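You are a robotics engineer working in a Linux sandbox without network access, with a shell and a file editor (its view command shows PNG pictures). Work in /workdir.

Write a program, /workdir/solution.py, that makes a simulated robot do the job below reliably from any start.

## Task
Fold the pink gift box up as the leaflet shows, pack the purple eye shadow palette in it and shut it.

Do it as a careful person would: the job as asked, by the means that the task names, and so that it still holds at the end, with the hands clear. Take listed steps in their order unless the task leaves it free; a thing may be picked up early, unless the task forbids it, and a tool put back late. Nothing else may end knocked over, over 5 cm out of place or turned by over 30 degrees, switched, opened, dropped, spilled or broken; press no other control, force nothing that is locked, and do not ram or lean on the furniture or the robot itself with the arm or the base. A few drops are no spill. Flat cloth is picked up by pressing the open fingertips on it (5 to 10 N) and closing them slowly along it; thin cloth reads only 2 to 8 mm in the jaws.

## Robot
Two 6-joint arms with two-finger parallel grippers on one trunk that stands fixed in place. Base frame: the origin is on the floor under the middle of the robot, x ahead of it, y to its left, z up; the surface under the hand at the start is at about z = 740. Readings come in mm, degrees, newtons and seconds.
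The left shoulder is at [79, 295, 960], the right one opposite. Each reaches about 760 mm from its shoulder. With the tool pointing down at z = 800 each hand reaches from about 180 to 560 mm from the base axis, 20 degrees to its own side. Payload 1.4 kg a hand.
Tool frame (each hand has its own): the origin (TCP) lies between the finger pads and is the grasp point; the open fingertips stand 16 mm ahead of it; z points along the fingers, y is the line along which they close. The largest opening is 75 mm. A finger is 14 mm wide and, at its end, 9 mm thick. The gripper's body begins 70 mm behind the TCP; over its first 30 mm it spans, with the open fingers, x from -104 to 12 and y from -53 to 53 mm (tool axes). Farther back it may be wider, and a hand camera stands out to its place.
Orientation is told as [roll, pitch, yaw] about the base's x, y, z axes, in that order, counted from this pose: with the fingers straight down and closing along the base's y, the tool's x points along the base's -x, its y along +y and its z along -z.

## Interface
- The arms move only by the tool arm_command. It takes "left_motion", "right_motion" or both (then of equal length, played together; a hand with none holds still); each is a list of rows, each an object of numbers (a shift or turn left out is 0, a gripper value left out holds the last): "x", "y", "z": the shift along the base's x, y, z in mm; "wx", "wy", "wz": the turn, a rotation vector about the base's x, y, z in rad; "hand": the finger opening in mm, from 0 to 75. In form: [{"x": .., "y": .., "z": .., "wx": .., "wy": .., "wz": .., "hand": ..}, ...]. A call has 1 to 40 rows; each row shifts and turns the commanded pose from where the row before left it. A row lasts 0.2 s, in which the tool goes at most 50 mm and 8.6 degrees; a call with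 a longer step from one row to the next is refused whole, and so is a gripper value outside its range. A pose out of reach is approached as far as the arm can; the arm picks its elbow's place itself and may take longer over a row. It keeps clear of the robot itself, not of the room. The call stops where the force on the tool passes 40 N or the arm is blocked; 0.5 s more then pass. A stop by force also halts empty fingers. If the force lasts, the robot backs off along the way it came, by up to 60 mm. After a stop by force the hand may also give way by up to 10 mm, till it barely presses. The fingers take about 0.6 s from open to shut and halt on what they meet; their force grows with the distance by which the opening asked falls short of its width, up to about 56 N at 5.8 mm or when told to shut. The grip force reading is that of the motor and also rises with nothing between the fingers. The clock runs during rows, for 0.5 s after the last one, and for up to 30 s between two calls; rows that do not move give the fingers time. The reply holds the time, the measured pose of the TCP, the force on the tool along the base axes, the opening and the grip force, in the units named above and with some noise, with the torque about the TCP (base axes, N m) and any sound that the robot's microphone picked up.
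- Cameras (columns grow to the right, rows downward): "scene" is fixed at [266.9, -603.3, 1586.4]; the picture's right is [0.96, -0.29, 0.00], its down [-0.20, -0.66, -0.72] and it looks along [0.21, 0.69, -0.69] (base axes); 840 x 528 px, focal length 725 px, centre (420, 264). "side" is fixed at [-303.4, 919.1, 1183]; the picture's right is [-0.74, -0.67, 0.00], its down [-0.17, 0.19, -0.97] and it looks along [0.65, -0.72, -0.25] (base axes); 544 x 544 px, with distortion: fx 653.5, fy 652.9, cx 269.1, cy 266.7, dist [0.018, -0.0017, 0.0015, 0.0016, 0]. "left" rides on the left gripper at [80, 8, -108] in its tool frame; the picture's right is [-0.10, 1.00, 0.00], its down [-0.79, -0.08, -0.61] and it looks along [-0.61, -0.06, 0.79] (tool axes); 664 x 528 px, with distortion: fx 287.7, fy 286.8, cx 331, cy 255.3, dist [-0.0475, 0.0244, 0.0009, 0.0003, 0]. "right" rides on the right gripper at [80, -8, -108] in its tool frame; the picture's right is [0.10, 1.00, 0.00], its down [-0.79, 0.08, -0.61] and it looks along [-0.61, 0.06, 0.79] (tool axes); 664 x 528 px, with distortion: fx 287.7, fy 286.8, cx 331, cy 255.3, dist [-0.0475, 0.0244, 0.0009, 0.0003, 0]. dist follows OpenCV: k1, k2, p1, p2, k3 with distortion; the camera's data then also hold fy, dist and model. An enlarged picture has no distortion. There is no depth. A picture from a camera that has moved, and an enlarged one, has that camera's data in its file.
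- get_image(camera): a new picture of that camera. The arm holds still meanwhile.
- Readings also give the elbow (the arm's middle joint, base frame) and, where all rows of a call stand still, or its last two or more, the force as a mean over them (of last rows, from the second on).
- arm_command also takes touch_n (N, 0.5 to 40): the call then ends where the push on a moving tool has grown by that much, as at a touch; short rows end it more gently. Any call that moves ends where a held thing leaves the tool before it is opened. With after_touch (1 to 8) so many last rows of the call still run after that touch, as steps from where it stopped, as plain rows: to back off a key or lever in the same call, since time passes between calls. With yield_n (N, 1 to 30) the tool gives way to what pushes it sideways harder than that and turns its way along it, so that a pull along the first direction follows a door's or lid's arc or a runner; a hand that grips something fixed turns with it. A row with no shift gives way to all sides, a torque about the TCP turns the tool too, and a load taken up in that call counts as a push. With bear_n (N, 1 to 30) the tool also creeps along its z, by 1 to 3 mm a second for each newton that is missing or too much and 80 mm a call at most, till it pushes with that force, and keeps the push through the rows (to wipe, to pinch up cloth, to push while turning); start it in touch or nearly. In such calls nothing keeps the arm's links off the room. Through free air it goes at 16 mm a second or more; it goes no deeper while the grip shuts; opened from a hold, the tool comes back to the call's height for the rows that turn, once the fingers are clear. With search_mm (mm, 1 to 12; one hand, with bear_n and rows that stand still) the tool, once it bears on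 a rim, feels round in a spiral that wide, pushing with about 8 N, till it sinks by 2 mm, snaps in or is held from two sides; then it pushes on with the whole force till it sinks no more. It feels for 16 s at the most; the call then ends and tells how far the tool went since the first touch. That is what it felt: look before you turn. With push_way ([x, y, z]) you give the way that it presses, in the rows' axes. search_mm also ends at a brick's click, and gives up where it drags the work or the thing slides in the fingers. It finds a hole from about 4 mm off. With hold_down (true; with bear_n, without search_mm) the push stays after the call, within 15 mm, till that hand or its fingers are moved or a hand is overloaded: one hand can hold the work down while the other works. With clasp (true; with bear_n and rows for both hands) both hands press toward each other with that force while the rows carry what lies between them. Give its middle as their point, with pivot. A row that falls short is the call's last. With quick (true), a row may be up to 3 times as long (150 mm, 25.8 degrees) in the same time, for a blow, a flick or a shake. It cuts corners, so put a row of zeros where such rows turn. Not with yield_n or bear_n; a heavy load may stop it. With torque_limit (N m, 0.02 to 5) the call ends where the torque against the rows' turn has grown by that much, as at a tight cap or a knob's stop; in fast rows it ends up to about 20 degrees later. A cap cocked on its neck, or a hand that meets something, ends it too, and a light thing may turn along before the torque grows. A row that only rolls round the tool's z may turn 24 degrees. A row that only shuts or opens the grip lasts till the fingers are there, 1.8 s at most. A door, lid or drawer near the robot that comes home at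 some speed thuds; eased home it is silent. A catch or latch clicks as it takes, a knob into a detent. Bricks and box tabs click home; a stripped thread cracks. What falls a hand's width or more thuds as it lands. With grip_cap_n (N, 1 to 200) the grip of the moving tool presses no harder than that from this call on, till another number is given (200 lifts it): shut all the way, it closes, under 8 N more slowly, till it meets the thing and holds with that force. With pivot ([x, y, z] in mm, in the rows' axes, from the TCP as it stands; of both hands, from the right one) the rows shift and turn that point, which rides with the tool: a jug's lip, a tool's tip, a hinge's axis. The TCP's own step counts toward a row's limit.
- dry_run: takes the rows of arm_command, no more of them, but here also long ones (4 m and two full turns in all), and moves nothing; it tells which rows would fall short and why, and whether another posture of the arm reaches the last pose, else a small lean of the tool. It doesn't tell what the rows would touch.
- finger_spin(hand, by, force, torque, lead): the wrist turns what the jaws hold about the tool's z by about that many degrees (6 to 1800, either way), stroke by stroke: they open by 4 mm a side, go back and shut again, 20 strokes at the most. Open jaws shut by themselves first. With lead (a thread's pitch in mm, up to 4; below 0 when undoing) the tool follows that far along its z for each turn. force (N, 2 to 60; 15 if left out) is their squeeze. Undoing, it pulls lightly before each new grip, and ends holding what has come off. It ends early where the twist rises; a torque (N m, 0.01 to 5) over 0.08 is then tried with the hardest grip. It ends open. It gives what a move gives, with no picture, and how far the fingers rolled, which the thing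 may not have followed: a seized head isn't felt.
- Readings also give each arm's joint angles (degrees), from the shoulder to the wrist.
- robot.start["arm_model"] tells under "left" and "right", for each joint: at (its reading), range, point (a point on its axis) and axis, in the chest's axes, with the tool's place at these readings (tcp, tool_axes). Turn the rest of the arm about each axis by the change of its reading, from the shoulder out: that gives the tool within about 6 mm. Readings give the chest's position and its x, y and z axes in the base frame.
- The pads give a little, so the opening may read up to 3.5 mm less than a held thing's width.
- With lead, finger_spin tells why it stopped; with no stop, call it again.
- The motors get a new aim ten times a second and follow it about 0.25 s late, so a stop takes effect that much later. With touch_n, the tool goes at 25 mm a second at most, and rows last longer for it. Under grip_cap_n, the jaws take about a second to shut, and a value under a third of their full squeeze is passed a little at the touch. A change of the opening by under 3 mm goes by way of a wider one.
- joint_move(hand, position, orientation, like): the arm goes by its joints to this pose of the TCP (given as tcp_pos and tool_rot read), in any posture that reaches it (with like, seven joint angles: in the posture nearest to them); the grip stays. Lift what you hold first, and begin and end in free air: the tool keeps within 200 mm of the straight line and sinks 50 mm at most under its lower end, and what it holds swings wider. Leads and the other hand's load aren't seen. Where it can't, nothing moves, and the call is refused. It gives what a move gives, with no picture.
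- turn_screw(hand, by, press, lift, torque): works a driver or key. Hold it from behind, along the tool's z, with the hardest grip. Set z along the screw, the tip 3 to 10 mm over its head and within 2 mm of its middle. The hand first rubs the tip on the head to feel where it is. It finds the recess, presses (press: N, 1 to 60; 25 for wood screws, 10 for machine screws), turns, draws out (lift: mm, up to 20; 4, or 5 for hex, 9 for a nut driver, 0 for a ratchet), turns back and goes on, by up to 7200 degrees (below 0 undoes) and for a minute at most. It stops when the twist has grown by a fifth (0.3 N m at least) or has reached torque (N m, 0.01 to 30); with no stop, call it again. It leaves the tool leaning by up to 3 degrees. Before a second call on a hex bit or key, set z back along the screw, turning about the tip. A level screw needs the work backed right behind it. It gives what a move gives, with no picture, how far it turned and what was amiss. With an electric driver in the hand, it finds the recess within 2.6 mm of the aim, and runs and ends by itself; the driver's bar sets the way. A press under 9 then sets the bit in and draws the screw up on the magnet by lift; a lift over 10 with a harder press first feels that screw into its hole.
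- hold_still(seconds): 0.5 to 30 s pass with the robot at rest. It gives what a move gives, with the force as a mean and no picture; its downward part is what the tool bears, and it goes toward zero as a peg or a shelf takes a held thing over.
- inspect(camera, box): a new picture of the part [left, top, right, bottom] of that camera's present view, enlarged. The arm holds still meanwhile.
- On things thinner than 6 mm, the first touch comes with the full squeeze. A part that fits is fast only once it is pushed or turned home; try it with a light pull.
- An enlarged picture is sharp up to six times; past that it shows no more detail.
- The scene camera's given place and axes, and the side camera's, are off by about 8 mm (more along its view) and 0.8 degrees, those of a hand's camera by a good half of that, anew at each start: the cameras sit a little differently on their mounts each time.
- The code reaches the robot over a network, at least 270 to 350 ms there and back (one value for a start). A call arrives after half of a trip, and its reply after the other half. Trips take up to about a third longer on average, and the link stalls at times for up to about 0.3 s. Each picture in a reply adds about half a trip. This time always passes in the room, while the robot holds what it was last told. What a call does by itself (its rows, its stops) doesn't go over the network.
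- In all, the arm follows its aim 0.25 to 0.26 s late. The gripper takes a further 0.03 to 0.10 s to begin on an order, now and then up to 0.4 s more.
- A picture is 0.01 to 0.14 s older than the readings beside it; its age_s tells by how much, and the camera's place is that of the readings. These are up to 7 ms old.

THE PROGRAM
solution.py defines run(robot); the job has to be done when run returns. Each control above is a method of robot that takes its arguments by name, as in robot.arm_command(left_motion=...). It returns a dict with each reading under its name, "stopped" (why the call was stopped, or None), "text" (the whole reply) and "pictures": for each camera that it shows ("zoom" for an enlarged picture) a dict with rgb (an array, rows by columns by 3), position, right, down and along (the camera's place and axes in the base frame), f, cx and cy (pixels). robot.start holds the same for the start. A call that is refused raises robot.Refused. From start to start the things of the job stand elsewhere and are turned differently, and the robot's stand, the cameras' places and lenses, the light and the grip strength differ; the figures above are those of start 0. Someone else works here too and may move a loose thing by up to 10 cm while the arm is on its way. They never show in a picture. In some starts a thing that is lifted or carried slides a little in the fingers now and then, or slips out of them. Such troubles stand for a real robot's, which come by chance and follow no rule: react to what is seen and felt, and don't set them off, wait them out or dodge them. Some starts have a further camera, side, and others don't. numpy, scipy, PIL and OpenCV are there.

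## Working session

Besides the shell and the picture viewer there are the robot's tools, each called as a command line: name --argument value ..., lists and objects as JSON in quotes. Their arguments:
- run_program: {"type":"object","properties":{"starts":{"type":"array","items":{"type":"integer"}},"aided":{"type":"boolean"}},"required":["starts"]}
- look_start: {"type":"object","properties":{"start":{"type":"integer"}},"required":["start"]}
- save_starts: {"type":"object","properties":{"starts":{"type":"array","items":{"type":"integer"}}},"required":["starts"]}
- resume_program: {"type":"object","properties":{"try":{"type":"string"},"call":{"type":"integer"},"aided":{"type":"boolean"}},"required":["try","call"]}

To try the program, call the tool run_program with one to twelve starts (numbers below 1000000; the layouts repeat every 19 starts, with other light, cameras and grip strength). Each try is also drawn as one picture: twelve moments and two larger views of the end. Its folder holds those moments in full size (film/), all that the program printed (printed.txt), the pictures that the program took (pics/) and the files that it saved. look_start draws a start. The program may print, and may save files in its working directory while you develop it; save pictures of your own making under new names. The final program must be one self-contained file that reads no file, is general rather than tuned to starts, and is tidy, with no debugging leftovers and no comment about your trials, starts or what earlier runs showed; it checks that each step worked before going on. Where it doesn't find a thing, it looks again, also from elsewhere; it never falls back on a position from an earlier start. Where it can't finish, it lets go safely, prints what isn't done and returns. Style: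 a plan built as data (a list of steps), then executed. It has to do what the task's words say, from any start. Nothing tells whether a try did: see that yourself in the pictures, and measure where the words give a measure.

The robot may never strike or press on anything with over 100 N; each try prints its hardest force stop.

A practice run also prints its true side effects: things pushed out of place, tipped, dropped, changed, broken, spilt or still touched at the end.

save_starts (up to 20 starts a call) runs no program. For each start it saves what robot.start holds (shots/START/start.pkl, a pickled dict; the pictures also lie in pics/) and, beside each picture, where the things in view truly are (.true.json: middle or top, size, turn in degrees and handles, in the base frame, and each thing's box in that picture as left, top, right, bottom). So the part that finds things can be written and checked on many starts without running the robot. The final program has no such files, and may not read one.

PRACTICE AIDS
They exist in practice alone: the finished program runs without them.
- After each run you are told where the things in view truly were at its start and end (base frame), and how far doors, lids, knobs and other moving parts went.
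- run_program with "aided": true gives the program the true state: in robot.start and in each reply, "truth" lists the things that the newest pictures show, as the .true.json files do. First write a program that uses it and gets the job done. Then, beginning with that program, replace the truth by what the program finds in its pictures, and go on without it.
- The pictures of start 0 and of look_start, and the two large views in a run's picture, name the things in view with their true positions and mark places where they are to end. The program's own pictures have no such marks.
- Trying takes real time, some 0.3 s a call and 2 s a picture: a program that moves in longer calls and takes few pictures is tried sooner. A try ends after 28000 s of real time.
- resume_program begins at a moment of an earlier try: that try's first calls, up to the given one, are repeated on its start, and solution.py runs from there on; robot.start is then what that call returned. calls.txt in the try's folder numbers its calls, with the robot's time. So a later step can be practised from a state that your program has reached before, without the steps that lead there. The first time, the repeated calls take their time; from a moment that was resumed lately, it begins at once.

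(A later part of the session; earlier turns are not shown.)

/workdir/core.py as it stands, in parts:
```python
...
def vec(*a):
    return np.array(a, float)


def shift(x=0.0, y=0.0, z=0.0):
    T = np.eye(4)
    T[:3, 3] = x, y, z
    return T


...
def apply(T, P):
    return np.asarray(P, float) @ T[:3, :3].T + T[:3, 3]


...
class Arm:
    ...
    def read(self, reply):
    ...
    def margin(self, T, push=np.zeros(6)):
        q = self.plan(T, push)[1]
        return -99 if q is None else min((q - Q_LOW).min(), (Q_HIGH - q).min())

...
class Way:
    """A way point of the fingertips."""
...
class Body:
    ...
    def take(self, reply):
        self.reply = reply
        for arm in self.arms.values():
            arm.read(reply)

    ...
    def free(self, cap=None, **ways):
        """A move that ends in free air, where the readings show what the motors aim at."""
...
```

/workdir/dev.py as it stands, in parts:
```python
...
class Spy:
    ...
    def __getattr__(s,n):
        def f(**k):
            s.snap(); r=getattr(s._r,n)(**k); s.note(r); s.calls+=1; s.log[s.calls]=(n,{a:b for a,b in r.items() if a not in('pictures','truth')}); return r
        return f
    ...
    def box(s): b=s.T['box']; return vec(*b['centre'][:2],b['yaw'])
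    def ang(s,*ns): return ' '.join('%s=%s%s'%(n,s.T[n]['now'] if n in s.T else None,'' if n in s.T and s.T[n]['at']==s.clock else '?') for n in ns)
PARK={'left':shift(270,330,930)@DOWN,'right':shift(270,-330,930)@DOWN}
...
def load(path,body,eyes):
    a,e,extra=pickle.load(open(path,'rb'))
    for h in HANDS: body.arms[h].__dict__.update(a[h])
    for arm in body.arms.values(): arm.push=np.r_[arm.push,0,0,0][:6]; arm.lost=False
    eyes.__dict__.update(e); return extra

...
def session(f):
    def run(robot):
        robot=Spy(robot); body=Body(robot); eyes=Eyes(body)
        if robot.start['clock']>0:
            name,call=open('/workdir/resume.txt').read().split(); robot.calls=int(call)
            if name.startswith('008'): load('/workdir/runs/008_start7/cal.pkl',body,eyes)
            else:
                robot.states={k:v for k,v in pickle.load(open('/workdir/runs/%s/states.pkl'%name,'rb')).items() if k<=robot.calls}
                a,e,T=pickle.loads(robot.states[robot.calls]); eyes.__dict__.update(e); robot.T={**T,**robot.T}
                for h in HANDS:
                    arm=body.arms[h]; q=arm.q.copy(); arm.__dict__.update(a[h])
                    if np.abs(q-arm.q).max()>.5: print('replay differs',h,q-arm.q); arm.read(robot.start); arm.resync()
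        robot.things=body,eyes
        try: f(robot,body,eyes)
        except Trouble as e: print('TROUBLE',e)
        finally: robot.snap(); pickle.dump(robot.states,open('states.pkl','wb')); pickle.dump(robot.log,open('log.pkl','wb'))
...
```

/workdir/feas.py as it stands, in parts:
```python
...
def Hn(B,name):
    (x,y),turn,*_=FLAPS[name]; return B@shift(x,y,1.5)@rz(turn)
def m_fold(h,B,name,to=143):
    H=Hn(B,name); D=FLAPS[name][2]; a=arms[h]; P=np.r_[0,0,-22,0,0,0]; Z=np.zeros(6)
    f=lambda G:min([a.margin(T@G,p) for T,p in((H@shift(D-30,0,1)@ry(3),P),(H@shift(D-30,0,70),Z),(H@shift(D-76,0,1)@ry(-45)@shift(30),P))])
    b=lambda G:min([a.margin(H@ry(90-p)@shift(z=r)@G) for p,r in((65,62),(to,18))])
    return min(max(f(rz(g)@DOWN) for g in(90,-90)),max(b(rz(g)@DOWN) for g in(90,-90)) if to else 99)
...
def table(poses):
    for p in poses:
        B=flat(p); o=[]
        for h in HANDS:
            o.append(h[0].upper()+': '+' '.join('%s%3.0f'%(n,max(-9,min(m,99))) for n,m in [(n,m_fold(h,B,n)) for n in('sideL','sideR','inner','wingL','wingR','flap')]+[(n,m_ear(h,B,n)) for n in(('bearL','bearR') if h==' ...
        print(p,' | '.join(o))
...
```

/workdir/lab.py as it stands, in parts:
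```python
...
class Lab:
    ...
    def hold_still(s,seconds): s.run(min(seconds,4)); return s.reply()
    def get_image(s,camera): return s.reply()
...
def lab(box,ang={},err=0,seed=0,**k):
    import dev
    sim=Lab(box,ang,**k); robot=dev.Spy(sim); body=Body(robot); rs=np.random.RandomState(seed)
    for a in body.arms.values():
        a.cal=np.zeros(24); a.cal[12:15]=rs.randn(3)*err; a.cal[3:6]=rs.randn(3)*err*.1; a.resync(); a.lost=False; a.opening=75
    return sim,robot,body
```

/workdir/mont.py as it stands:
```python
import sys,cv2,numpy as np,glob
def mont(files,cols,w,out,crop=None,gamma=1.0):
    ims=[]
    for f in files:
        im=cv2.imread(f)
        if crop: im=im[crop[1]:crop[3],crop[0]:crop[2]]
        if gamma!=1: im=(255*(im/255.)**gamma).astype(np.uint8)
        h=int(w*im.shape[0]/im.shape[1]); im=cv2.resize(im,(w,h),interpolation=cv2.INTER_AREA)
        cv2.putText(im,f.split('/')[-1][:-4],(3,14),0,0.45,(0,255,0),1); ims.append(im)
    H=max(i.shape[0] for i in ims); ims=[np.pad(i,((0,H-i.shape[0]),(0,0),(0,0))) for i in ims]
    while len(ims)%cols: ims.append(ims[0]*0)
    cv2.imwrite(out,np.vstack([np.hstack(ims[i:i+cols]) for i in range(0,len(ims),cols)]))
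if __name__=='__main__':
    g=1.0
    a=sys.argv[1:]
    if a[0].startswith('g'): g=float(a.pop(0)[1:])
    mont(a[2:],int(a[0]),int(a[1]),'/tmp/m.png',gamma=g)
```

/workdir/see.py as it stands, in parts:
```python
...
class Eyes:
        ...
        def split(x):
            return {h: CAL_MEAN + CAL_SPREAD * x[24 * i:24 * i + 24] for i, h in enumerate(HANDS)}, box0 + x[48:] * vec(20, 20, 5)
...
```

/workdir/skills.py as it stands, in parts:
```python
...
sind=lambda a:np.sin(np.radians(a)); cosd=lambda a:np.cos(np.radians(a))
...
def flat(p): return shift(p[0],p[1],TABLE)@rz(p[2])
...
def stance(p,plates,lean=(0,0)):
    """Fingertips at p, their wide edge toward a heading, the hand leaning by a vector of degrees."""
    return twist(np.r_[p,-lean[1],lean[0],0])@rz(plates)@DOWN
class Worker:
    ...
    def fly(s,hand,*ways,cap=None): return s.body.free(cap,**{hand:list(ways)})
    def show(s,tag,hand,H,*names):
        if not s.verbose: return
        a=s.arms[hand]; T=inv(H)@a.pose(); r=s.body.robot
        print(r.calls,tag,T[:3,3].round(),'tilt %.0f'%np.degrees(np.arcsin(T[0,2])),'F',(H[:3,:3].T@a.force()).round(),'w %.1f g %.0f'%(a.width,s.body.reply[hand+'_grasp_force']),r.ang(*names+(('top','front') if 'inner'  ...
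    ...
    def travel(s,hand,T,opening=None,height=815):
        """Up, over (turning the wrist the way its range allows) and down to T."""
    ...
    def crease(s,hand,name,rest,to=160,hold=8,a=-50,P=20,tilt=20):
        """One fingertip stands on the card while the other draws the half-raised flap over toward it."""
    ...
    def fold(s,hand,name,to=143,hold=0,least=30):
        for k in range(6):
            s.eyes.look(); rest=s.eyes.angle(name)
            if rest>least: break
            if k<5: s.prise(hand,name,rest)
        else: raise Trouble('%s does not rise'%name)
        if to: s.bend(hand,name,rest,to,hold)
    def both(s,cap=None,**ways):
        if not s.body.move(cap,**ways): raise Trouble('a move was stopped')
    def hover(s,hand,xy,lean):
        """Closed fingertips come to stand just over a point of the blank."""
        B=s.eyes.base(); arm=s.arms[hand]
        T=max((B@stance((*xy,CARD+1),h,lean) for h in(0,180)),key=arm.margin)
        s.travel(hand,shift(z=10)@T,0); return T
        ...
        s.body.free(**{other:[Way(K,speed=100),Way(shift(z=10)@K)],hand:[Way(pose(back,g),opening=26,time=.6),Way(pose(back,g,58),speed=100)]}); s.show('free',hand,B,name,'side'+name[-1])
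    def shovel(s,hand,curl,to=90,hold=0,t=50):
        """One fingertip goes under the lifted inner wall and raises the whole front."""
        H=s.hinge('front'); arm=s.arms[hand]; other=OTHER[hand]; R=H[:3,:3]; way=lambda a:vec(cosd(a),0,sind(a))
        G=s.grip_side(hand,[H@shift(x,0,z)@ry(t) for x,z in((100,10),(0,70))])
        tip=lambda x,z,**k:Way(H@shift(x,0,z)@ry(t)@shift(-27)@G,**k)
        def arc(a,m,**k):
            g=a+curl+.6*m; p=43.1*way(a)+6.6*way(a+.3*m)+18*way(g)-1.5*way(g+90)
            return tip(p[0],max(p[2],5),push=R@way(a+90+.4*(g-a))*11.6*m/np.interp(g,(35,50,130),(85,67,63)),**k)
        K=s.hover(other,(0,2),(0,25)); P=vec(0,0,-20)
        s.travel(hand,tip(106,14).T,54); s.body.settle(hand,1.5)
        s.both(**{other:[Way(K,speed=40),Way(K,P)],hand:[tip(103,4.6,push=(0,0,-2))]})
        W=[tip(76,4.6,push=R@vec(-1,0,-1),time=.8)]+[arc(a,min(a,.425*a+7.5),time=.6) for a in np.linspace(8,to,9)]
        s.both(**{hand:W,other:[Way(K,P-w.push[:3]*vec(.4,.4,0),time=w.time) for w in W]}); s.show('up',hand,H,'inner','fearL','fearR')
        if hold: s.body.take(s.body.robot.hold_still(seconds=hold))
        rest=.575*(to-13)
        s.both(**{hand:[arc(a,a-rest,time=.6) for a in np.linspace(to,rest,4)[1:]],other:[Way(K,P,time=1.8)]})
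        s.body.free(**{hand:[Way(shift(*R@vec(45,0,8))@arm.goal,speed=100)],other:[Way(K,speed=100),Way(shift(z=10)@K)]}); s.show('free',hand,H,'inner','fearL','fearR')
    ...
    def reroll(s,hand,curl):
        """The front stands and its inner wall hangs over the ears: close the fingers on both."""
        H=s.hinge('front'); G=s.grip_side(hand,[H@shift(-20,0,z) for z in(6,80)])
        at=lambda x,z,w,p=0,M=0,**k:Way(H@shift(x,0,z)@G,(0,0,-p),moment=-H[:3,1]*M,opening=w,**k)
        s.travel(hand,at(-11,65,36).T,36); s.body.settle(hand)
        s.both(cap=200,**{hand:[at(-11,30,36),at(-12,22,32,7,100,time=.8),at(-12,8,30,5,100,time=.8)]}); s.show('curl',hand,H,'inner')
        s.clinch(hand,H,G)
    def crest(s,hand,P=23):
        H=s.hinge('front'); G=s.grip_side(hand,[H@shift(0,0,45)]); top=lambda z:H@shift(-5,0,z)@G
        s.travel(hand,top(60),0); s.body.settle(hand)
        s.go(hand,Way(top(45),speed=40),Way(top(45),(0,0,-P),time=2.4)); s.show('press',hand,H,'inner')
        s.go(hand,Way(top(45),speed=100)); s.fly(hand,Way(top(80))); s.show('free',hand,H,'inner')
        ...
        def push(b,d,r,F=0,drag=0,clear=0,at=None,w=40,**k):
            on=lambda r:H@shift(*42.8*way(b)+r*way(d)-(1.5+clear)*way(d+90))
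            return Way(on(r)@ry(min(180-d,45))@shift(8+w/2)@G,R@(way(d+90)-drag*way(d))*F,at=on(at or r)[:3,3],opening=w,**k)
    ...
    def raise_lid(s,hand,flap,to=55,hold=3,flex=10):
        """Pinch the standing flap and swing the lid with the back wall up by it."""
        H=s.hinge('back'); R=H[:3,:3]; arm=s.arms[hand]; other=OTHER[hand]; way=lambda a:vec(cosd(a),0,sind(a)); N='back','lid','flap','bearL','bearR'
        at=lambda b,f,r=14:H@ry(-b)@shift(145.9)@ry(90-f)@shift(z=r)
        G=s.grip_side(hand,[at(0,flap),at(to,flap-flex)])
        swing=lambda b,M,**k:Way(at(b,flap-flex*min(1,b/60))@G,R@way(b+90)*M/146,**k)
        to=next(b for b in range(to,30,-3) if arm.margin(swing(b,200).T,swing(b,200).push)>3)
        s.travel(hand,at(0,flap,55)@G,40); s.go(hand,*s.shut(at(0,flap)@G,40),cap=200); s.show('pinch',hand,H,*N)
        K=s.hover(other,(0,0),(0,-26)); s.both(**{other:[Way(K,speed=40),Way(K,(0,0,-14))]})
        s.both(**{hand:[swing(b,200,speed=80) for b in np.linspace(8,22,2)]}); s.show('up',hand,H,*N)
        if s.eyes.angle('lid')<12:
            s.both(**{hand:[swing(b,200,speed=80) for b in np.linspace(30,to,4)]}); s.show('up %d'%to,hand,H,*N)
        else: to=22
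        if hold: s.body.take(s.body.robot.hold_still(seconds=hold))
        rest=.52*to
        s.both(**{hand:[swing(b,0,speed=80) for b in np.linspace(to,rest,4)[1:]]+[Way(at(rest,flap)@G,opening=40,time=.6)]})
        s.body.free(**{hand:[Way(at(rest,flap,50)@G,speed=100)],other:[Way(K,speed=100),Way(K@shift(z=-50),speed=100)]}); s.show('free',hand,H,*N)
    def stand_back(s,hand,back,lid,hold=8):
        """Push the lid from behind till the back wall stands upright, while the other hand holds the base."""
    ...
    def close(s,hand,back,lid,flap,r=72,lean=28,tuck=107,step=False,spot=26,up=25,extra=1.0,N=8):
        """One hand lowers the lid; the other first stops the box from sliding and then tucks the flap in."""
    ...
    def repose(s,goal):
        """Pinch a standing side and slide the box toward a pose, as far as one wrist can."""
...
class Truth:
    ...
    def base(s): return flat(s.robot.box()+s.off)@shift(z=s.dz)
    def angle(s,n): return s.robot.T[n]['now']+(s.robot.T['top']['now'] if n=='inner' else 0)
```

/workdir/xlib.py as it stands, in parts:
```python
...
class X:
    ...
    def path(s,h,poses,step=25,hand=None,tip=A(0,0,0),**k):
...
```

```bash
cd /workdir; cat > solution.py <<'E'
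import sys; sys.path.insert(0,'/workdir')
from dev import *
@session
def run(robot,body,eyes):
  tr=Truth(robot,eyes.off,-3.5); w=Worker(body,tr)
  park=lambda h:w.travel(h,PARK[h],height=900); see=lambda:robot.get_image(camera='scene'); A=lambda:[max(0,robot.T[n]['now']) for n in('back','lid','flap')]
  for h in HANDS: w.fly(h,Way(shift(z=10)@body.arms[h].goal))
  park('left'); see(); w.verbose=0
  for _ in range(4):
    w.reroll('right',0); see(); print(robot.ang('top','inner','front'))
    if robot.T['top']['now']>75: w.crest('right'); see(); print(robot.ang('top','inner','front'))
    if robot.T['top']['now']>83: break
  w.verbose=1; park('right'); see(); print('LATCHED',robot.calls)
  w.repose(vec(385,60,-8)); park('left'); park('right')
  for n in('wingL','wingR'):
    w.fold('left',n,to=0,least=45); w.crease('left',n,tr.angle(n)); park('left')
  w.fold('left','flap',to=0,least=45)
  if tr.angle('flap')<58: w.crease('left','flap',tr.angle('flap'),to=115)
  park('left'); see(); print('FLAP',robot.calls)
  w.raise_lid('left',tr.angle('flap')); see()
  if A()[0]>18 and A()[1]<8:
    w.stand_back('left',*A()[:2]); park('left'); park('right'); see(); print('STOOD',robot.calls)
    w.close('left',*A(),step=True)
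  park('right'); park('left'); see(); print(robot.calls,robot.box(),robot.ang('back','lid','flap','wingL','wingR','bearL','bearR','sideL','sideR','top'))
E
cat resume.txt
```

```text
038_start7 221
```

resume_program --try "038_start7" --call 221 --aided true

```text
start 7: the program ran to its end; ended at 1004 s after 131 calls; force stops 2, the hardest at 40 N; side effects: none; picture: runs/042_start7/film.png
truly, at the start (base frame, mm): pink gift box middle [373.0, 186.0, 741.0], turned -96.0 degrees; purple eye shadow palette middle [352.0, -36.0, 749.0], turned 166.0 degrees; pink gift box inside top [374.0, 186.0, 743.0], turned -96.0 degrees; pink gift box right front ear middle [283.0, 97.0, 741.0], turned to -0.0 degrees (shut 90.0, open 0.0); pink gift box right side middle [363.0, 88.0, 741.0], turned to -0.0 degrees (shut 90.0, open 0.0); pink gift box left front ear middle [303.0, 292.0, 741.0], turned to -0.0 degrees (shut 90.0, open 0.0); pink gift box front wall middle [295.0, 194.0, 741.0], turned to -0.0 degrees (shut 90.0, open 0.0); pink gift box wall top middle [270.0, 197.0, 741.0], turned to -0.0 degrees (shut 90.0, open 0.0); pink gift box left side middle [383.0, 284.0, 741.0], turned to -0.0 degrees (shut 90.0, open 0.0); pink gift box inner wall middle [246.0, 199.0, 741.0], turned to 0.0 degrees (shut 90.0, open 0.0); pink gift box right back ear middle [440.0, 81.0, 741.0], turned to 0.0 degrees (shut 90.0, open 0.0); pink gift box left back ear middle [460.0, 275.0, 741.0], turned to 0.0 degrees (shut 90.0, open 0.0); pink gift box back wall middle [451.0, 178.0, 741.0], turned to -0.0 degrees (shut 90.0, open 0.0); pink gift box right lid wing middle [517.0, 83.0, 741.0], turned to 0.0 degrees (shut 90.0, open 0.0);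 pink gift box left lid wing middle [535.0, 257.0, 741.0], turned to 0.0 degrees (shut 90.0, open 0.0); folded lilac t-shirt middle [369.0, -284.0, 769.0], turned -89.0 degrees
truly, at the end (base frame, mm): pink gift box middle [376.0, 51.0, 741.0], turned -8.0 degrees; purple eye shadow palette middle [511.0, -93.0, 756.0], turned 127.0 degrees; pink gift box inside top [376.0, 53.0, 743.0], turned -8.0 degrees; pink gift box lid flap middle [401.0, 241.0, 815.0], turned to 49.1 degrees (shut 90.0, open 0.0); pink gift box left lid wing middle [324.0, 197.0, 786.0], turned to 94.4 degrees (shut 90.0, open 0.0); folded lilac t-shirt middle [368.0, -284.0, 769.0], turned -89.0 degrees; folded lilac t-shirt middle [386.0, -279.0, 749.0], turned -91.0 degrees; pink gift box lid middle [395.0, 194.0, 772.0], turned to 25.8 degrees (shut 90.0, open 0.0); pink gift box left back ear middle [331.0, 117.0, 763.0], turned to 76.4 degrees (shut 90.0, open 0.0); pink gift box right lid wing middle [463.0, 179.0, 786.0], turned to 97.6 degrees (shut 90.0, open 0.0); pink gift box back wall middle [386.0, 129.0, 743.0], turned to 5.0 degrees (shut 90.0, open 0.0); pink gift box left side middle [300.0, 61.0, 763.0], turned to 88.9 degrees (shut 90.0, open 0.0); pink gift box right back ear middle [436.0, 103.0, 763.0], turned to 76.6 degrees (shut 90.0, open 0.0); pink gift box wall top middle [369.0, -2.0, 785.0], turned to 88.3 degrees (shut 90.0, open 0.0); pink gift box right side middle [452.0, 41.0, 763.0], turned to 89.0 degrees (shut 90.0, open 0.0); pink gift box inner wall middle [369.0, 2.0, 763.0], turned to 90.7 degrees (shut 90.0, open 0.0)
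truly, parts that move: pink gift box right front ear turns from 90 (shut) to 0 (open) degrees: -0 at the start, -0 to -0 on the way, -0 at the end; pink gift box right side turns from 90 (shut) to 0 (open) degrees: -0 at the start, -0 to 89.4 on the way, 89 at the end; pink gift box left front ear turns from 90 (shut) to 0 (open) degrees: -0 at the start, -0 to 89.6 on the way, 89.5 at the end; pink gift box front wall turns from 90 (shut) to 0 (open) degrees: -0 at the start, -0 to 90 on the way, 89.3 at the end; pink gift box wall top turns from 90 (shut) to 0 (open) degrees: -0 at the start, -0 to 88.5 on the way, 88.3 at the end; pink gift box left side turns from 90 (shut) to 0 (open) degrees: -0 at the start, -0 to 89.4 on the way, 88.9 at the end; pink gift box inner wall turns from 90 (shut) to 0 (open) degrees: 0 at the start, 0 to 109.9 on the way, 90.7 at the end; pink gift box right back ear turns from 90 (shut) to 0 (open) degrees: 0 at the start, 0 to 77.1 on the way, 76.6 at the end
ngL=158.8 [383.  48.  -9.]
293 free [-22.   1.  54.] tilt 12 F [-0. -0.  0.] w 60.1 g 0 wingL=94.6 [384.  48.  -9.]
298 shut [ 7. -1. -1.] tilt -2 F [ -1.  -1. -22.] w 66.6 g 15 wingR=0.6 [384.  48.  -9.]
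299 roll [ 1. -2.  9.] tilt 16 F [ -1.  -1. -19.] w 56.8 g 0 wingR=11.9 [384.  48.  -9.]
301 free [20. -0. 57.] tilt -0 F [ 0.  0. -1.] w 75.0 g 0 wingR=11.9 [383.  48.  -9.]
305 shut [ 6. -3. -2.] tilt -2 F [ -1.  -1. -22.] w 66.4 g 13 wingR=12.8 [383.  48.  -9.]
   NOTE 306 ['stopped in row 11 (left hand): the arm was blocked (hand on something outside); the commanded pose is now the measured one']
306 roll [-17.  -3.  18.] tilt 32 F [0. 0. 0.] w 30.9 g 0 wingR=51.8 [377.  49.  -9.]
308 free [10.  0. 47.] tilt -3 F [-0.  0. -0.] w 74.8 g 0 wingR=51.3 [373.  48.  -7.]
311 over [-28.  -3.   6.] tilt 21 F [ -2.  -1. -15.] w 18.5 g 0 wingR=163.6 [374.  48.  -7.]
312 held [-28.  -3.   6.] tilt 21 F [ -2.  -1. -15.] w 18.5 g 0 wingR=163.7 [374.  48.  -7.]
315 free [-30.   3.  56.] tilt 20 F [-2. -1.  3.] w 62.2 g 0 wingR=97.6 [373.  48.  -7.]
320 shut [ 2.  3. -1.] tilt -2 F [ -2.  -1. -23.] w 64.7 g 11 flap=0.7 [373.  50.  -7.]
321 roll [-0.  3. 10.] tilt 15 F [ -1.  -1. -19.] w 60.5 g 13 flap=35.4 [373.  50.  -7.]
323 free [20.  1. 54.] tilt -0 F [0. 0. 2.] w 74.5 g 0 flap=12.4 [373.  49.  -7.]
327 shut [ 1.  3. -1.] tilt -2 F [ -2.  -1. -22.] w 65.9 g 9 flap=12.7 [373.  51.  -8.]
328 roll [-15.   3.  14.] tilt 31 F [ -3.  -1. -16.] w 36.2 g 0 flap=105.2 [373.  51.  -8.]
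330 free [21.  3. 54.] tilt -0 F [-0. -0.  2.] w 74.5 g 0 flap=56.0 [372.  49.  -7.]
333 over [-22.   3.   9.] tilt 20 F [ -1.  -1. -17.] w 37.8 g 0 flap=110.2 [373.  50.  -7.]
334 held [-22.   3.   8.] tilt 20 F [ -1.  -1. -17.] w 37.8 g 0 flap=110.2 [373.  50.  -7.]
337 free [-12.   3.  52.] tilt 8 F [-1. -0.  2.] w 72.4 g 0 flap=62.3 [373.  50.  -7.]
FLAP 339
341 pinch [151.   4.  13.] tilt -28 F [-0. -0. -1.] w 1.7 g 51 back=-0.1 lid=-0.0 flap=62.3 bearL=75.2 bearR=75.4 [375.  51.  -7.]
344 up [137.   3.  68.] tilt -10 F [-0.  0.  3.] w 1.7 g 51 back=14.3 lid=10.6 flap=55.3 bearL=75.1 bearR=75.4 [375.  51.  -7.]
345 up 55 [ 73.   3. 125.] tilt 17 F [-0. -0.  5.] w 1.7 g 52 back=17.0 lid=53.8 flap=35.3 bearL=75.9 bearR=76.1 [376.  51.  -7.]
348 free [128.   0. 121.] tilt 1 F [-0. -0.  1.] w 39.9 g 0 back=5.0 lid=25.8 flap=49.1 bearL=76.4 bearR=76.6 [376.  51.  -8.]
352 [376.  51.  -8.] back=5.0 lid=25.8 flap=49.1 wingL=94.4 wingR=97.6 bearL=76.4 bearR=76.6 sideL=88.9 sideR=89.0 top=88.3
```

```bash
cd /workdir
python3 - <<'E'
s=open('/workdir/skills.py').read()
a=s.index("    def shovel(s")
new='''    def push_ear(s,hand,name,rest,to=156,hold=8):
        """Closed fingertips push the ear farther round, while the other hand holds the lid."""
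        B=s.eyes.base(); sx=1 if name[-1]=='R' else -1; other=OTHER[hand]
        def tip(psi,F=0,clear=0,z=14,**k):
            n=vec(sx*cosd(psi),sind(psi),0)*vec(1,1,0); u=vec(-sx*sind(psi),cosd(psi),0)
            p=vec(sx*76.5,53.2,z)+38*u+(1.5+clear)*n+vec(-sx*8*np.clip(-cosd(psi)*4,-1,1),7,0)
            return Way(B@stance(p,90),-B[:3,:3]@n*F,**k)
        K=s.hover(other,(0,170),(0,28)); s.travel(hand,tip(rest,clear=8,z=55).T,0)
        s.both(**{other:[Way(K,speed=40),Way(K,(0,0,-14))],hand:[tip(rest,clear=8)]})
        s.both(**{hand:[tip(p,min(1.6,(p-rest)/25),time=.6) for p in np.linspace(rest,to,7)]}); s.show('pushed',hand,B,name)
        for _ in range(2):
            miss=to-s.eyes.angle(name)
            if miss>3: s.both(**{hand:[tip(to,s.arms[hand].push[:3]@s.arms[hand].push[:3]**1/np.linalg.norm(s.arms[hand].push[:3])+miss*.09,time=.6)]}); s.show('pushed',hand,B,name)
        s.body.take(s.body.robot.hold_still(seconds=hold))
        s.both(**{hand:[tip(p,(p-88)/50,time=.4) for p in np.linspace(to,88,5)[1:]]+[tip(88,clear=8)]})
        s.body.free(**{other:[Way(K,speed=100),Way(K@shift(z=-40))],hand:[tip(88,clear=8,z=60,speed=100)]}); s.show('free',hand,B,name)
'''
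s=s[:a]+new+s[a:]
s=s.replace("        if s.eyes.angle('lid')<12:","        if s.eyes.angle('lid')<7:")
open('/workdir/skills.py','w').write(s)
E
cat > /tmp/u3.py <<'E'
import sys; sys.path.insert(0,'/workdir')
from lab import *; from dev import *
A=dict(sideL=88,sideR=88,fearL=88,fearR=88,bearL=76,bearR=76,front=89,top=89,inner=89,wingL=92,wingR=92,flap=62)
sim,robot,body=lab((375,50,-8),A); w=Worker(body,Truth(robot))
for n in('bearL','bearR'): w.push_ear('right',n,76)
E
python3 /tmp/u3.py
```

```text
Traceback (most recent call last):
  File "/tmp/u3.py", line 5, in <module>
    for n in('bearL','bearR'): w.push_ear('right',n,76)
                               ~~~~~~~~~~^^^^^^^^^^^^^^
  File "/workdir/skills.py", line 153, in push_ear
    K=s.hover(other,(0,170),(0,28)); s.travel(hand,tip(rest,clear=8,z=55).T,0)
                                     ~~~~~~~~^^^^^^^^^^^^^^^^^^^^^^^^^^^^^^^^^
  File "/workdir/skills.py", line 40, in travel
    return s.fly(hand,*ways,Way(T,opening=opening,speed=120))
           ~~~~~^^^^^^^^^^^^^^^^^^^^^^^^^^^^^^^^^^^^^^^^^^^^^
  File "/workdir/skills.py", line 13, in fly
    def fly(s,hand,*ways,cap=None): return s.body.free(cap,**{hand:list(ways)})
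                                           ~~~~~~~~~~~^^^^^^^^^^^^^^^^^^^^^^^^^
  File "/workdir/core.py", line 262, in free
    done = self.move(cap, **ways)
  File "/workdir/core.py", line 245, in move
    plans = {h: self._rows(self.arms[h], t + t[-1:] * (n - len(t))) for h, t in tracks.items()}
                ~~~~~~~~~~^^^^^^^^^^^^^^^^^^^^^^^^^^^^^^^^^^^^^^^^^
  File "/workdir/core.py", line 229, in _rows
    raise Trouble("the %s arm cannot reach %s" % (arm.hand, T[:3, 3].round()))
core.Trouble: the right arm cannot reach [326. 117. 805.]
```

```bash
cd /workdir; python3 - <<'E'
s=open('/workdir/skills.py').read()
a=s.index("    def push_ear(s"); b=s.index("    def shovel(s")
open('/workdir/skills.py','w').write(s[:a]+s[b:])
import json,glob,pickle,numpy as np
for n in range(19):
    T={}
    for f in sorted(glob.glob(f'shots/{n}/pics/*.true.json')):
        d=json.load(open(f))
        for t in (d if isinstance(d,list) else d.get('things',d.get('truth'))):
            if 'gift box ' not in t['name']: T.setdefault(t['name'],t)
    st=pickle.load(open(f'shots/{n}/start.pkl','rb'))
    p=T['purple eye shadow palette']; c=p['centre']; rad=np.degrees(np.arctan2(c[1]+300,c[0]-60))
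    print(n,'side' in st['pictures'],'pal',c[:2],p['yaw'],'R=%.0f rel=%.0f'%(np.hypot(c[0]-60,c[1]+300),(p['yaw']-rad+90)%180-90),[(k[:14],[round(x) for x in t['centre'][:2]],round(t.get('yaw',0))) for k,t in T.items() if 'palette' not in k and 'centre' in t])
E
python3 mont.py 3 560 shots/{0,3,5,8,11,14}/pics/*scene.png
```

```text
0 True pal [484.0, -55.0] 96.0 R=490 rel=66 [('pink gift box', [512, 181], 116), ('folded lilac t', [469, -334], -89)]
1 True pal [620.0, -92.0] -170.0 R=597 rel=-10 [('pink gift box', [472, 84], -2), ('folded lilac t', [519, -334], -89)]
2 True pal [400.0, -135.0] -95.0 R=378 rel=59 [('pink gift box', [491, 48], -30), ('folded lilac t', [469, -384], -89)]
3 True pal [321.0, -181.0] 144.0 R=287 rel=-61 [('pink gift box', [273, 123], -31), ('folded lilac t', [369, -434], -89)]
4 True pal [430.0, -174.0] 120.0 R=391 rel=-79 [('pink gift box', [513, 2], 29), ('folded lilac t', [469, -484], -89)]
5 True pal [224.0, -192.0] 172.0 R=196 rel=-41 [('pink gift box', [384, 36], 40)]
6 True pal [238.0, -63.0] -179.0 R=296 rel=-52 [('pink gift box', [334, 159], -1)]
7 True pal [352.0, -36.0] 166.0 R=394 rel=-56 [('pink gift box', [373, 186], -96), ('folded lilac t', [369, -284], -89)]
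8 True pal [589.0, -35.0] 179.0 R=592 rel=-28 [('pink gift box', [503, 232], -117), ('folded lilac t', [519, -334], -89)]
9 True pal [440.0, -57.0] 33.0 R=451 rel=0 [('pink gift box', [454, 136], -83), ('folded lilac t', [469, -334], -89)]
10 True pal [614.0, -155.0] -30.0 R=573 rel=-45 [('pink gift box', [517, 168], 160), ('folded lilac t', [519, -434], -89), ('white washing ', [575, 540], -180), ('lilac t-shirt', [597, 548], 0)]
11 True pal [511.0, -124.0] -180.0 R=484 rel=-21 [('pink gift box', [536, 79], 73), ('folded lilac t', [469, -384], -89)]
12 True pal [531.0, -70.0] -16.0 R=524 rel=-42 [('pink gift box', [532, 152], 77), ('folded lilac t', [469, -334], -89)]
13 True pal [438.0, -26.0] 172.0 R=467 rel=-44 [('pink gift box', [422, 172], -52), ('folded lilac t', [419, -334], -89)]
14 True pal [325.0, -142.0] 160.0 R=309 rel=-51 [('pink gift box', [420, 82], -128), ('folded lilac t', [419, -384], -89)]
15 True pal [258.0, -57.0] 150.0 R=313 rel=-81 [('pink gift box', [429, 185], 82)]
16 True pal [445.0, -50.0] -145.0 R=459 rel=2 [('pink gift box', [382, 210], -126), ('folded lilac t', [419, -334], -89)]
17 True pal [409.0, -126.0] -148.0 R=390 rel=6 [('pink gift box', [513, 175], -70), ('folded lilac t', [519, -384], -89)]
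18 True pal [426.0, -235.0] -69.0 R=372 rel=-79 [('pink gift box', [462, 74], 104), ('folded lilac t', [369, -484], -89), ('lilac t-shirt', [447, 498], 0), ('white washing ', [425, 490], -180)]
```

View /tmp/m.png

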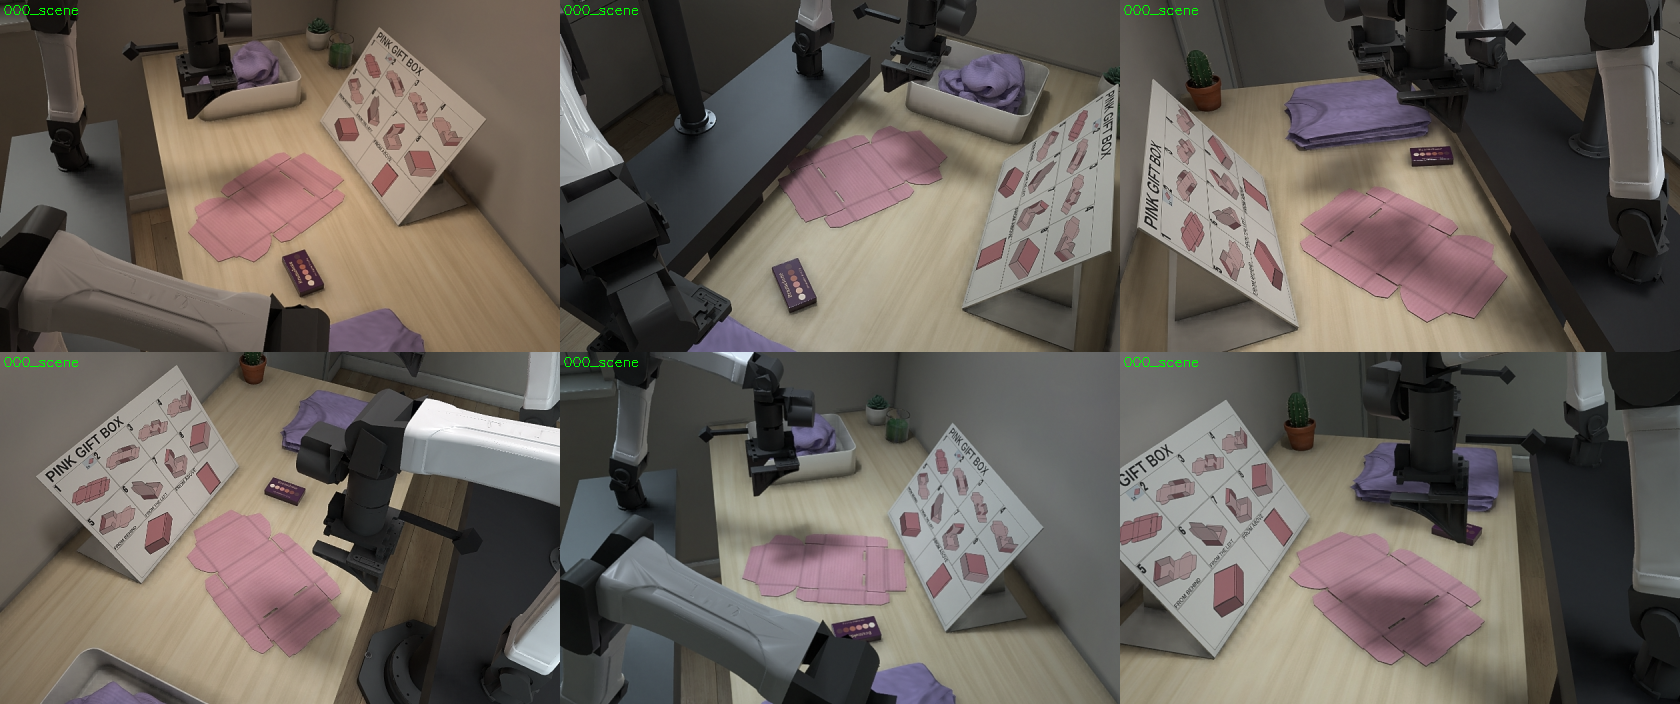

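```bash
cd /workdir
cat feas.py; cat mont.py; python3 -c "import black" ; python3 -c "import autopep8"; python3 -c "import yapf"; grep -h -B1 -A3 inspect runs/*/calls.txt | head -8; ls runs | head -50 | tr '\n' ' '
```

```text
import sys; sys.path.insert(0,'/workdir')
from lab import *; from dev import *; from skills import *
sim,robot,body=lab((370,100,-28)); w=Worker(body,Truth(robot)); arms=body.arms
def Hn(B,name):
    (x,y),turn,*_=FLAPS[name]; return B@shift(x,y,1.5)@rz(turn)
def m_fold(h,B,name,to=143):
    H=Hn(B,name); D=FLAPS[name][2]; a=arms[h]; P=np.r_[0,0,-22,0,0,0]; Z=np.zeros(6)
    f=lambda G:min([a.margin(T@G,p) for T,p in((H@shift(D-30,0,1)@ry(3),P),(H@shift(D-30,0,70),Z),(H@shift(D-76,0,1)@ry(-45)@shift(30),P))])
    b=lambda G:min([a.margin(H@ry(90-p)@shift(z=r)@G) for p,r in((65,62),(to,18))])
    return min(max(f(rz(g)@DOWN) for g in(90,-90)),max(b(rz(g)@DOWN) for g in(90,-90)) if to else 99)
def m_ear(h,B,name):
    pose=w.ear_poses(B,name,85); return max(min(arms[h].margin(pose(p,g,z)) for p,z in((8,65),(8,19),(60,19),(130,19))) for g in(0,180))
def m_v(h,B):
    H=B@shift(0,-56.6,1.5)@rz(-90)
    return max(min(arms[h].margin(H@ry(t)@shift(-14,0,r)@rz(g)@DOWN,np.r_[0,0,-p,0,0,0]) for t,r,p in((48,75,0),(45,25,8),(0,15,20),(0,70,0))) for g in(90,-90))
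def table(poses):
    for p in poses:
        B=flat(p); o=[]
        for h in HANDS:
            o.append(h[0].upper()+': '+' '.join('%s%3.0f'%(n,max(-9,min(m,99))) for n,m in [(n,m_fold(h,B,n)) for n in('sideL','sideR','inner','wingL','wingR','flap')]+[(n,m_ear(h,B,n)) for n in(('bearL','bearR') if h=='left' else('fearL','fearR'))]+[('V',m_v(h,B))] if m>-5))
        print(p,' | '.join(o))
if __name__=='__main__':
    table([(x,y,a) for a in(-30,-15,0,15,30,45) for x,y in((340,30),(340,90),(390,30),(390,100))])
import sys,cv2,numpy as np,glob
def mont(files,cols,w,out,crop=None,gamma=1.0):
    ims=[]
    for f in files:
        im=cv2.imread(f)
        if crop: im=im[crop[1]:crop[3],crop[0]:crop[2]]
        if gamma!=1: im=(255*(im/255.)**gamma).astype(np.uint8)
        h=int(w*im.shape[0]/im.shape[1]); im=cv2.resize(im,(w,h),interpolation=cv2.INTER_AREA)
        cv2.putText(im,f.split('/')[-1][:-4],(3,14),0,0.45,(0,255,0),1); ims.append(im)
    H=max(i.shape[0] for i in ims); ims=[np.pad(i,((0,H-i.shape[0]),(0,0),(0,0))) for i in ims]
    while len(ims)%cols: ims.append(ims[0]*0)
    cv2.imwrite(out,np.vstack([np.hstack(ims[i:i+cols]) for i in range(0,len(ims),cols)]))
if __name__=='__main__':
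    g=1.0
    a=sys.argv[1:]
    if a[0].startswith('g'): g=float(a.pop(0)[1:])
    mont(a[2:],int(a[0]),int(a[1]),'/tmp/m.png',gamma=g)
1 0.2 s inspect
2 0.7 s inspect
3 1.1 s inspect
4 1.6 s inspect
5 2.1 s inspect
6 2.5 s inspect
7 3.0 s inspect
8 3.5 s inspect
002_start0 003_start1 004_start9 005_start7 006_start7 007_start14 007_start5 008_start7 009_start7 010_start7 011_start7 012_start7 013_start7 014_start7 015_start7 016_start7 017_start7 018_start7 019_start7 020_start7 021_start7 022_start7 023_start7 024_start7 025_start7 026_start7 027_start7 028_start7 029_start7 030_start7 031_start7 032_start7 033_start7 034_start7 035_start7 036_start7 037_start7 038_start7 039_start7 040_start7 041_start7 042_start7 Traceback (most recent call last):
  File "<string>", line 1, in <module>
    import black
ModuleNotFoundError: No module named 'black'
Traceback (most recent call last):
  File "<string>", line 1, in <module>
    import autopep8
ModuleNotFoundError: No module named 'autopep8'
Traceback (most recent call last):
  File "<string>", line 1, in <module>
    import yapf
ModuleNotFoundError: No module named 'yapf'
```

```bash
cd /workdir; python3 - <<'E'
from feas import *
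C=vec(345,150)
for a in range(-180,180,30):
    p=np.r_[C-apply(rz(a),[0,45,0])[:2],a]; B=flat(p)
    print(p,[(n,round(m_fold('left',B,n)),Hn(B,n)[:2,3].round()) for n in('sideL','sideR')])
table([(340,40,15),(345,60,15),(335,70,15),(345,60,25),(350,80,10),(370,108,-13),(380,60,-8)])
E
ls runs/002_start0/pics | head -4; python3 -c "
import json,glob
f=sorted(glob.glob('/workdir/runs/002_start0/pics/*.json'))[0]; print(open(f).read()[:500])
import cv2; print([cv2.imread(g).shape for g in sorted(glob.glob('/workdir/runs/002_start0/pics/*.png'))[:5]])"; grep -n inspect runs/002_start0/solution.py
```

```text
[ 345.  195. -180.] [('sideL', -1, array([422., 195.])), ('sideR', 0, array([268., 195.]))]
[ 322.5  189.  -150. ] [('sideL', 11, array([389., 227.])), ('sideR', 15, array([256., 151.]))]
[ 306.   172.5 -120. ] [('sideL', 31, array([344., 239.])), ('sideR', 34, array([268., 106.]))]
[300. 150. -90.] [('sideL', 18, array([300., 226.])), ('sideR', 14, array([300.,  74.]))]
[306.  127.5 -60. ] [('sideL', 2, array([268., 194.])), ('sideR', 2, array([344.,  61.]))]
[322.5 111.  -30. ] [('sideL', -4, array([256., 149.])), ('sideR', -99, array([389.,  73.]))]
[345. 105.   0.] [('sideL', -7, array([268., 105.])), ('sideR', -7, array([422., 105.]))]
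[367.5 111.   30. ] [('sideL', 4, array([301.,  73.])), ('sideR', -7, array([434., 149.]))]
[384.  127.5  60. ] [('sideL', 24, array([346.,  61.])), ('sideR', 20, array([422., 194.]))]
[390. 150.  90.] [('sideL', -2, array([390.,  74.])), ('sideR', 8, array([390., 226.]))]
[384.  172.5 120. ] [('sideL', -5, array([422., 106.])), ('sideR', -7, array([346., 239.]))]
[367.5 189.  150. ] [('sideL', -99, array([434., 151.])), ('sideR', -4, array([301., 227.]))]
(340, 40, 15) L: wingL 13 wingR 12 flap 12 bearR 33 | R: fearL 13 fearR 11 V 28
(345, 60, 15) L: sideL -5 wingL 12 wingR 11 flap 15 bearR 33 | R: fearL 10 fearR  2 V 25
(335, 70, 15) L: sideL -0 wingL 14 wingR 13 flap 18 bearR 35 | R: fearL  8 fearR  3 V 25
(345, 60, 25) L: sideL  5 wingL 21 wingR 19 flap 12 bearR 30 | R: fearL 24 V 22
(350, 80, 10) L: wingL  7 wingR  6 flap 20 bearL -2 bearR 32 | R: fearL  1 V 22
(370, 108, -13) L: flap 24 bearL 38 bearR 25 | R: fearR  5 V 19
(380, 60, -8) L: flap 24 bearL 24 bearR 20 | R: fearR 11 V 24
000_left.json
000_left.png
000_right.json
000_right.png
{"position": [244.8, 233.9, 1125.4], "right": [0.0962, 0.9953, 0.0054], "down": [0.7862, -0.0792, 0.6129], "along": [0.6105, -0.0548, -0.7901], "f": 287.7, "cx": 331.0, "cy": 255.3, "fy": 286.8, "dist": [-0.0475, 0.0244, 0.0009, 0.0003, 0], "model": "radial", "age_s": 0.035}
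[(528, 664, 3), (528, 664, 3), (528, 840, 3), (544, 544, 3), (528, 840, 3)]
7:    r=robot.inspect(camera='scene', box=[470,30,740,340])
8:    r=robot.inspect(camera='scene', box=[490,40,630,180])
9:    r=robot.inspect(camera='scene', box=[580,110,720,250])
10:    r=robot.inspect(camera='scene', box=[480,130,620,270])
11:    r=robot.inspect(camera='scene', box=[540,200,680,340])
12:    r=robot.inspect(camera='scene', box=[270,210,520,410])
13:    r=robot.inspect(camera='side', box=[0,170,180,330])
14:    r=robot.inspect(camera='left', box=[150,70,430,340])
```

```bash
cd /workdir; cat > /tmp/f2.py <<'E'
import sys; sys.path.insert(0,'/workdir')
from feas import *
def m2(h,B,name):
    H=Hn(B,name); D=FLAPS[name][2]; a=arms[h]; P=np.r_[0,0,-22,0,0,0]; Z=np.zeros(6)
    f=lambda G:min([a.margin(T@G,p) for T,p in((H@shift(D-30,0,1)@ry(3),P),(H@shift(D-30,0,70),Z),(H@shift(D-76,0,1)@ry(-42)@shift(30),P),(H@shift(-35,0,55)@ry(-20),Z))])
    return max(f(rz(g)@DOWN) for g in(90,-90))
for C in((345,150),(360,130)):
  print(C)
  for a in range(-180,180,20):
    p=np.r_[C-apply(rz(a),[0,45,0])[:2],a]; B=flat(p)
    print(a,' '.join('%s-%s x%d:%3d'%(h[0],n[-1],Hn(B,n)[0,3],max(-9,m2(h,B,n))) for h in HANDS for n in('sideL','sideR')))
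E
python3 /tmp/f2.py
```

```text
(345, 150)
-180 l-L x421: 25 l-R x268: 29 r-L x421: -9 r-R x268: -9
-160 l-L x401: 32 l-R x257: 33 r-L x401: -9 r-R x257: -9
-140 l-L x374: 41 l-R x257: 40 r-L x374: -9 r-R x257: -9
-120 l-L x344: 44 l-R x267: 44 r-L x344: -9 r-R x267: -9
-100 l-L x313: 42 l-R x287: 41 r-L x313: -9 r-R x287: -9
-80 l-L x287: 35 l-R x313: 34 r-L x287: -9 r-R x313: -9
-60 l-L x267: 30 l-R x344: 26 r-L x267: -9 r-R x344: -9
-40 l-L x257: 26 l-R x374: 22 r-L x257: -9 r-R x374: -9
-20 l-L x257: 25 l-R x401: 29 r-L x257: -9 r-R x401: -9
0 l-L x268: 25 l-R x421: 30 r-L x268: -9 r-R x421: -9
20 l-L x288: 27 l-R x432: 29 r-L x288: -9 r-R x432: -9
40 l-L x315: 31 l-R x432: 30 r-L x315: -9 r-R x432: -9
60 l-L x345: 34 l-R x422: 33 r-L x345: -9 r-R x422: -9
80 l-L x376: 31 l-R x402: 32 r-L x376: -9 r-R x402: -9
100 l-L x402: 29 l-R x376: 27 r-L x402: -9 r-R x376: -9
120 l-L x422: 30 l-R x345: 25 r-L x422: -9 r-R x345: -9
140 l-L x432: 32 l-R x315: 25 r-L x432: -9 r-R x315: -9
160 l-L x432: 22 l-R x288: 25 r-L x432: -9 r-R x288: -9
(360, 130)
-180 l-L x436: 31 l-R x283: 26 r-L x436: -9 r-R x283: -9
-160 l-L x416: 36 l-R x272: 31 r-L x416: -9 r-R x272: -9
-140 l-L x389: 39 l-R x272: 38 r-L x389: -9 r-R x272: -9
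-120 l-L x359: 42 l-R x282: 42 r-L x359: -9 r-R x282: -9
-100 l-L x328: 38 l-R x302: 39 r-L x328: -9 r-R x302: -9
-80 l-L x302: 31 l-R x328: 36 r-L x302: -9 r-R x328: -9
-60 l-L x282: 26 l-R x359: 31 r-L x282: -9 r-R x359: -9
-40 l-L x272: 24 l-R x389: 27 r-L x272: -9 r-R x389: -9
-20 l-L x272: 22 l-R x416: 28 r-L x272: -9 r-R x416: -9
0 l-L x283: 21 l-R x436: 25 r-L x283: -9 r-R x436: -9
20 l-L x303: 23 l-R x447: 25 r-L x303: -9 r-R x447: -9
40 l-L x330: 28 l-R x447: 26 r-L x330: -9 r-R x447: -9
60 l-L x360: 30 l-R x437: 30 r-L x360: -9 r-R x437: -9
80 l-L x391: 26 l-R x417: 28 r-L x391: -9 r-R x417: -9
100 l-L x417: 25 l-R x391: 23 r-L x417: -9 r-R x391: -9
120 l-L x437: 25 l-R x360: 21 r-L x437: -9 r-R x360: -9
140 l-L x447: 28 l-R x330: 21 r-L x447: -9 r-R x330: -9
160 l-L x447: 27 l-R x303: 24 r-L x447: -9 r-R x303: -9
```

```bash
cd /workdir; ls runs/002_start0/pics | grep png | tr '\n' ' '; for f in runs/002_start0/pics/00[168]*zoom*.json; do cat $f; echo; python3 -c "
import cv2,sys; print(cv2.imread('${f%.json}.png').shape)"; done; cat runs/002_start0/pics/000_scene.json; echo; python3 - <<'E'
import pickle
L=pickle.load(open('/workdir/runs/042_start7/log.pkl','rb'))
k=sorted(L); print(list(L[k[0]][1].keys()))
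for i in k:
    t=L[i][1]['text']
    if 'heard' in t or L[i][1].get('stopped'): print(i,L[i][1].get('stopped'),'|',[l for l in t.split('\n') if 'heard' in l], [x for x in L[i][1] if 'hear' in x or 'sound' in x])
print(L[k[1]][1]['text'])
E
```

```text
000_left.png 000_right.png 000_scene.png 000_side.png 001_zoom.png 002_zoom.png 003_zoom.png 004_zoom.png 005_zoom.png 006_zoom.png 007_zoom.png 008_zoom.png {"position": [266.9, -603.3, 1586.4], "right": [0.9578, -0.2876, 0.0], "down": [-0.1981, -0.6597, -0.725], "along": [0.2085, 0.6943, -0.6888], "f": 1235.4, "cx": 124.6, "cy": 398.6, "age_s": 0.128}
(528, 840, 3)
{"position": [266.9, -603.3, 1586.4], "right": [0.9578, -0.2876, 0.0], "down": [-0.1981, -0.6597, -0.725], "along": [0.2085, 0.6943, -0.6888], "f": 1914.9, "cx": 486.0, "cy": 142.6, "age_s": 0.107}
(528, 840, 3)
{"position": [244.9, 233.9, 1125.4], "right": [0.0961, 0.9953, 0.0055], "down": [0.7862, -0.0792, 0.6129], "along": [0.6105, -0.0546, -0.7901], "f": 543.4, "cx": 411.9, "cy": 360.2, "age_s": 0.038}
(524, 664, 3)
{"position": [266.9, -603.3, 1586.4], "right": [0.9578, -0.2876, 0.0], "down": [-0.1981, -0.6597, -0.725], "along": [0.2085, 0.6943, -0.6888], "f": 725.3, "cx": 420.0, "cy": 264.0, "age_s": 0.098}
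['stopped', 'text', 'clock', 'left_tcp_pos', 'left_tool_rot', 'left_ft_force', 'left_moment', 'left_grip_width', 'left_grasp_force', 'left_joint angles', 'left_elbow', 'right_tcp_pos', 'right_tool_rot', 'right_ft_force', 'right_moment', 'right_grip_width', 'right_grasp_force', 'right_joint angles', 'right_elbow', "left joints allow a turn about the tool's z of", 'chest position', 'chest axes']
235 stopped in row 4 (right hand): the held thing left the tool; the commanded pose is now the measured one | [] []
249 stopped in row 4 (right hand): the held thing left the tool; the commanded pose is now the measured one | [] []
258 None | ['heard: click, click'] ['heard']
274 stopped in row 6 (left hand): the force on the tool passed its limit at 40 N (the readings are from after the stop); the commanded pose is now the measured one | [] []
282 stopped in row 6 (left hand): the force on the tool passed its limit at 40 N (the readings are from after the stop); the commanded pose is now the measured one | [] []
306 stopped in row 11 (left hand): the arm was blocked (hand on something outside); the commanded pose is now the measured one | [] []
clock: 637.6
left_tcp_pos: [281.8, 324.7, 962.4]
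left_tool_rot: [-0.8, -3.9, -1.1]
left_ft_force: [0.0, -0.8, 0.4]
left_moment: [0.02, -0.03, 0.0]
left_grip_width: 0.5
left_grasp_force: 38.9
left_joint angles: [-6.0, -4.5, 0.0, 112.4, 68.3, 88.7, -7.1]
left_elbow: [59.2, 300.5, 1221.4]
right_tcp_pos: [360.4, 37.9, 855.7]
right_tool_rot: [-2.2, 0.0, -11.3]
right_ft_force: [-3.9, -3.4, -0.9]
right_moment: [0.05, -0.06, -0.03]
right_grip_width: 0.0
right_grasp_force: 39.3
right_joint angles: [44.2, 53.5, 0.0, 55.2, 73.2, 91.2, 55.6]
right_elbow: [225.6, -137.2, 1117.8]
right joints allow a turn about the tool's z of: [60.0, -180.0]
chest position: [0.0, 0.0, 960.0]
chest axes: [[1.0, 0.0, 0.0], [0.0, 1.0, 0.0], [0.0, 0.0, 1.0]]
```

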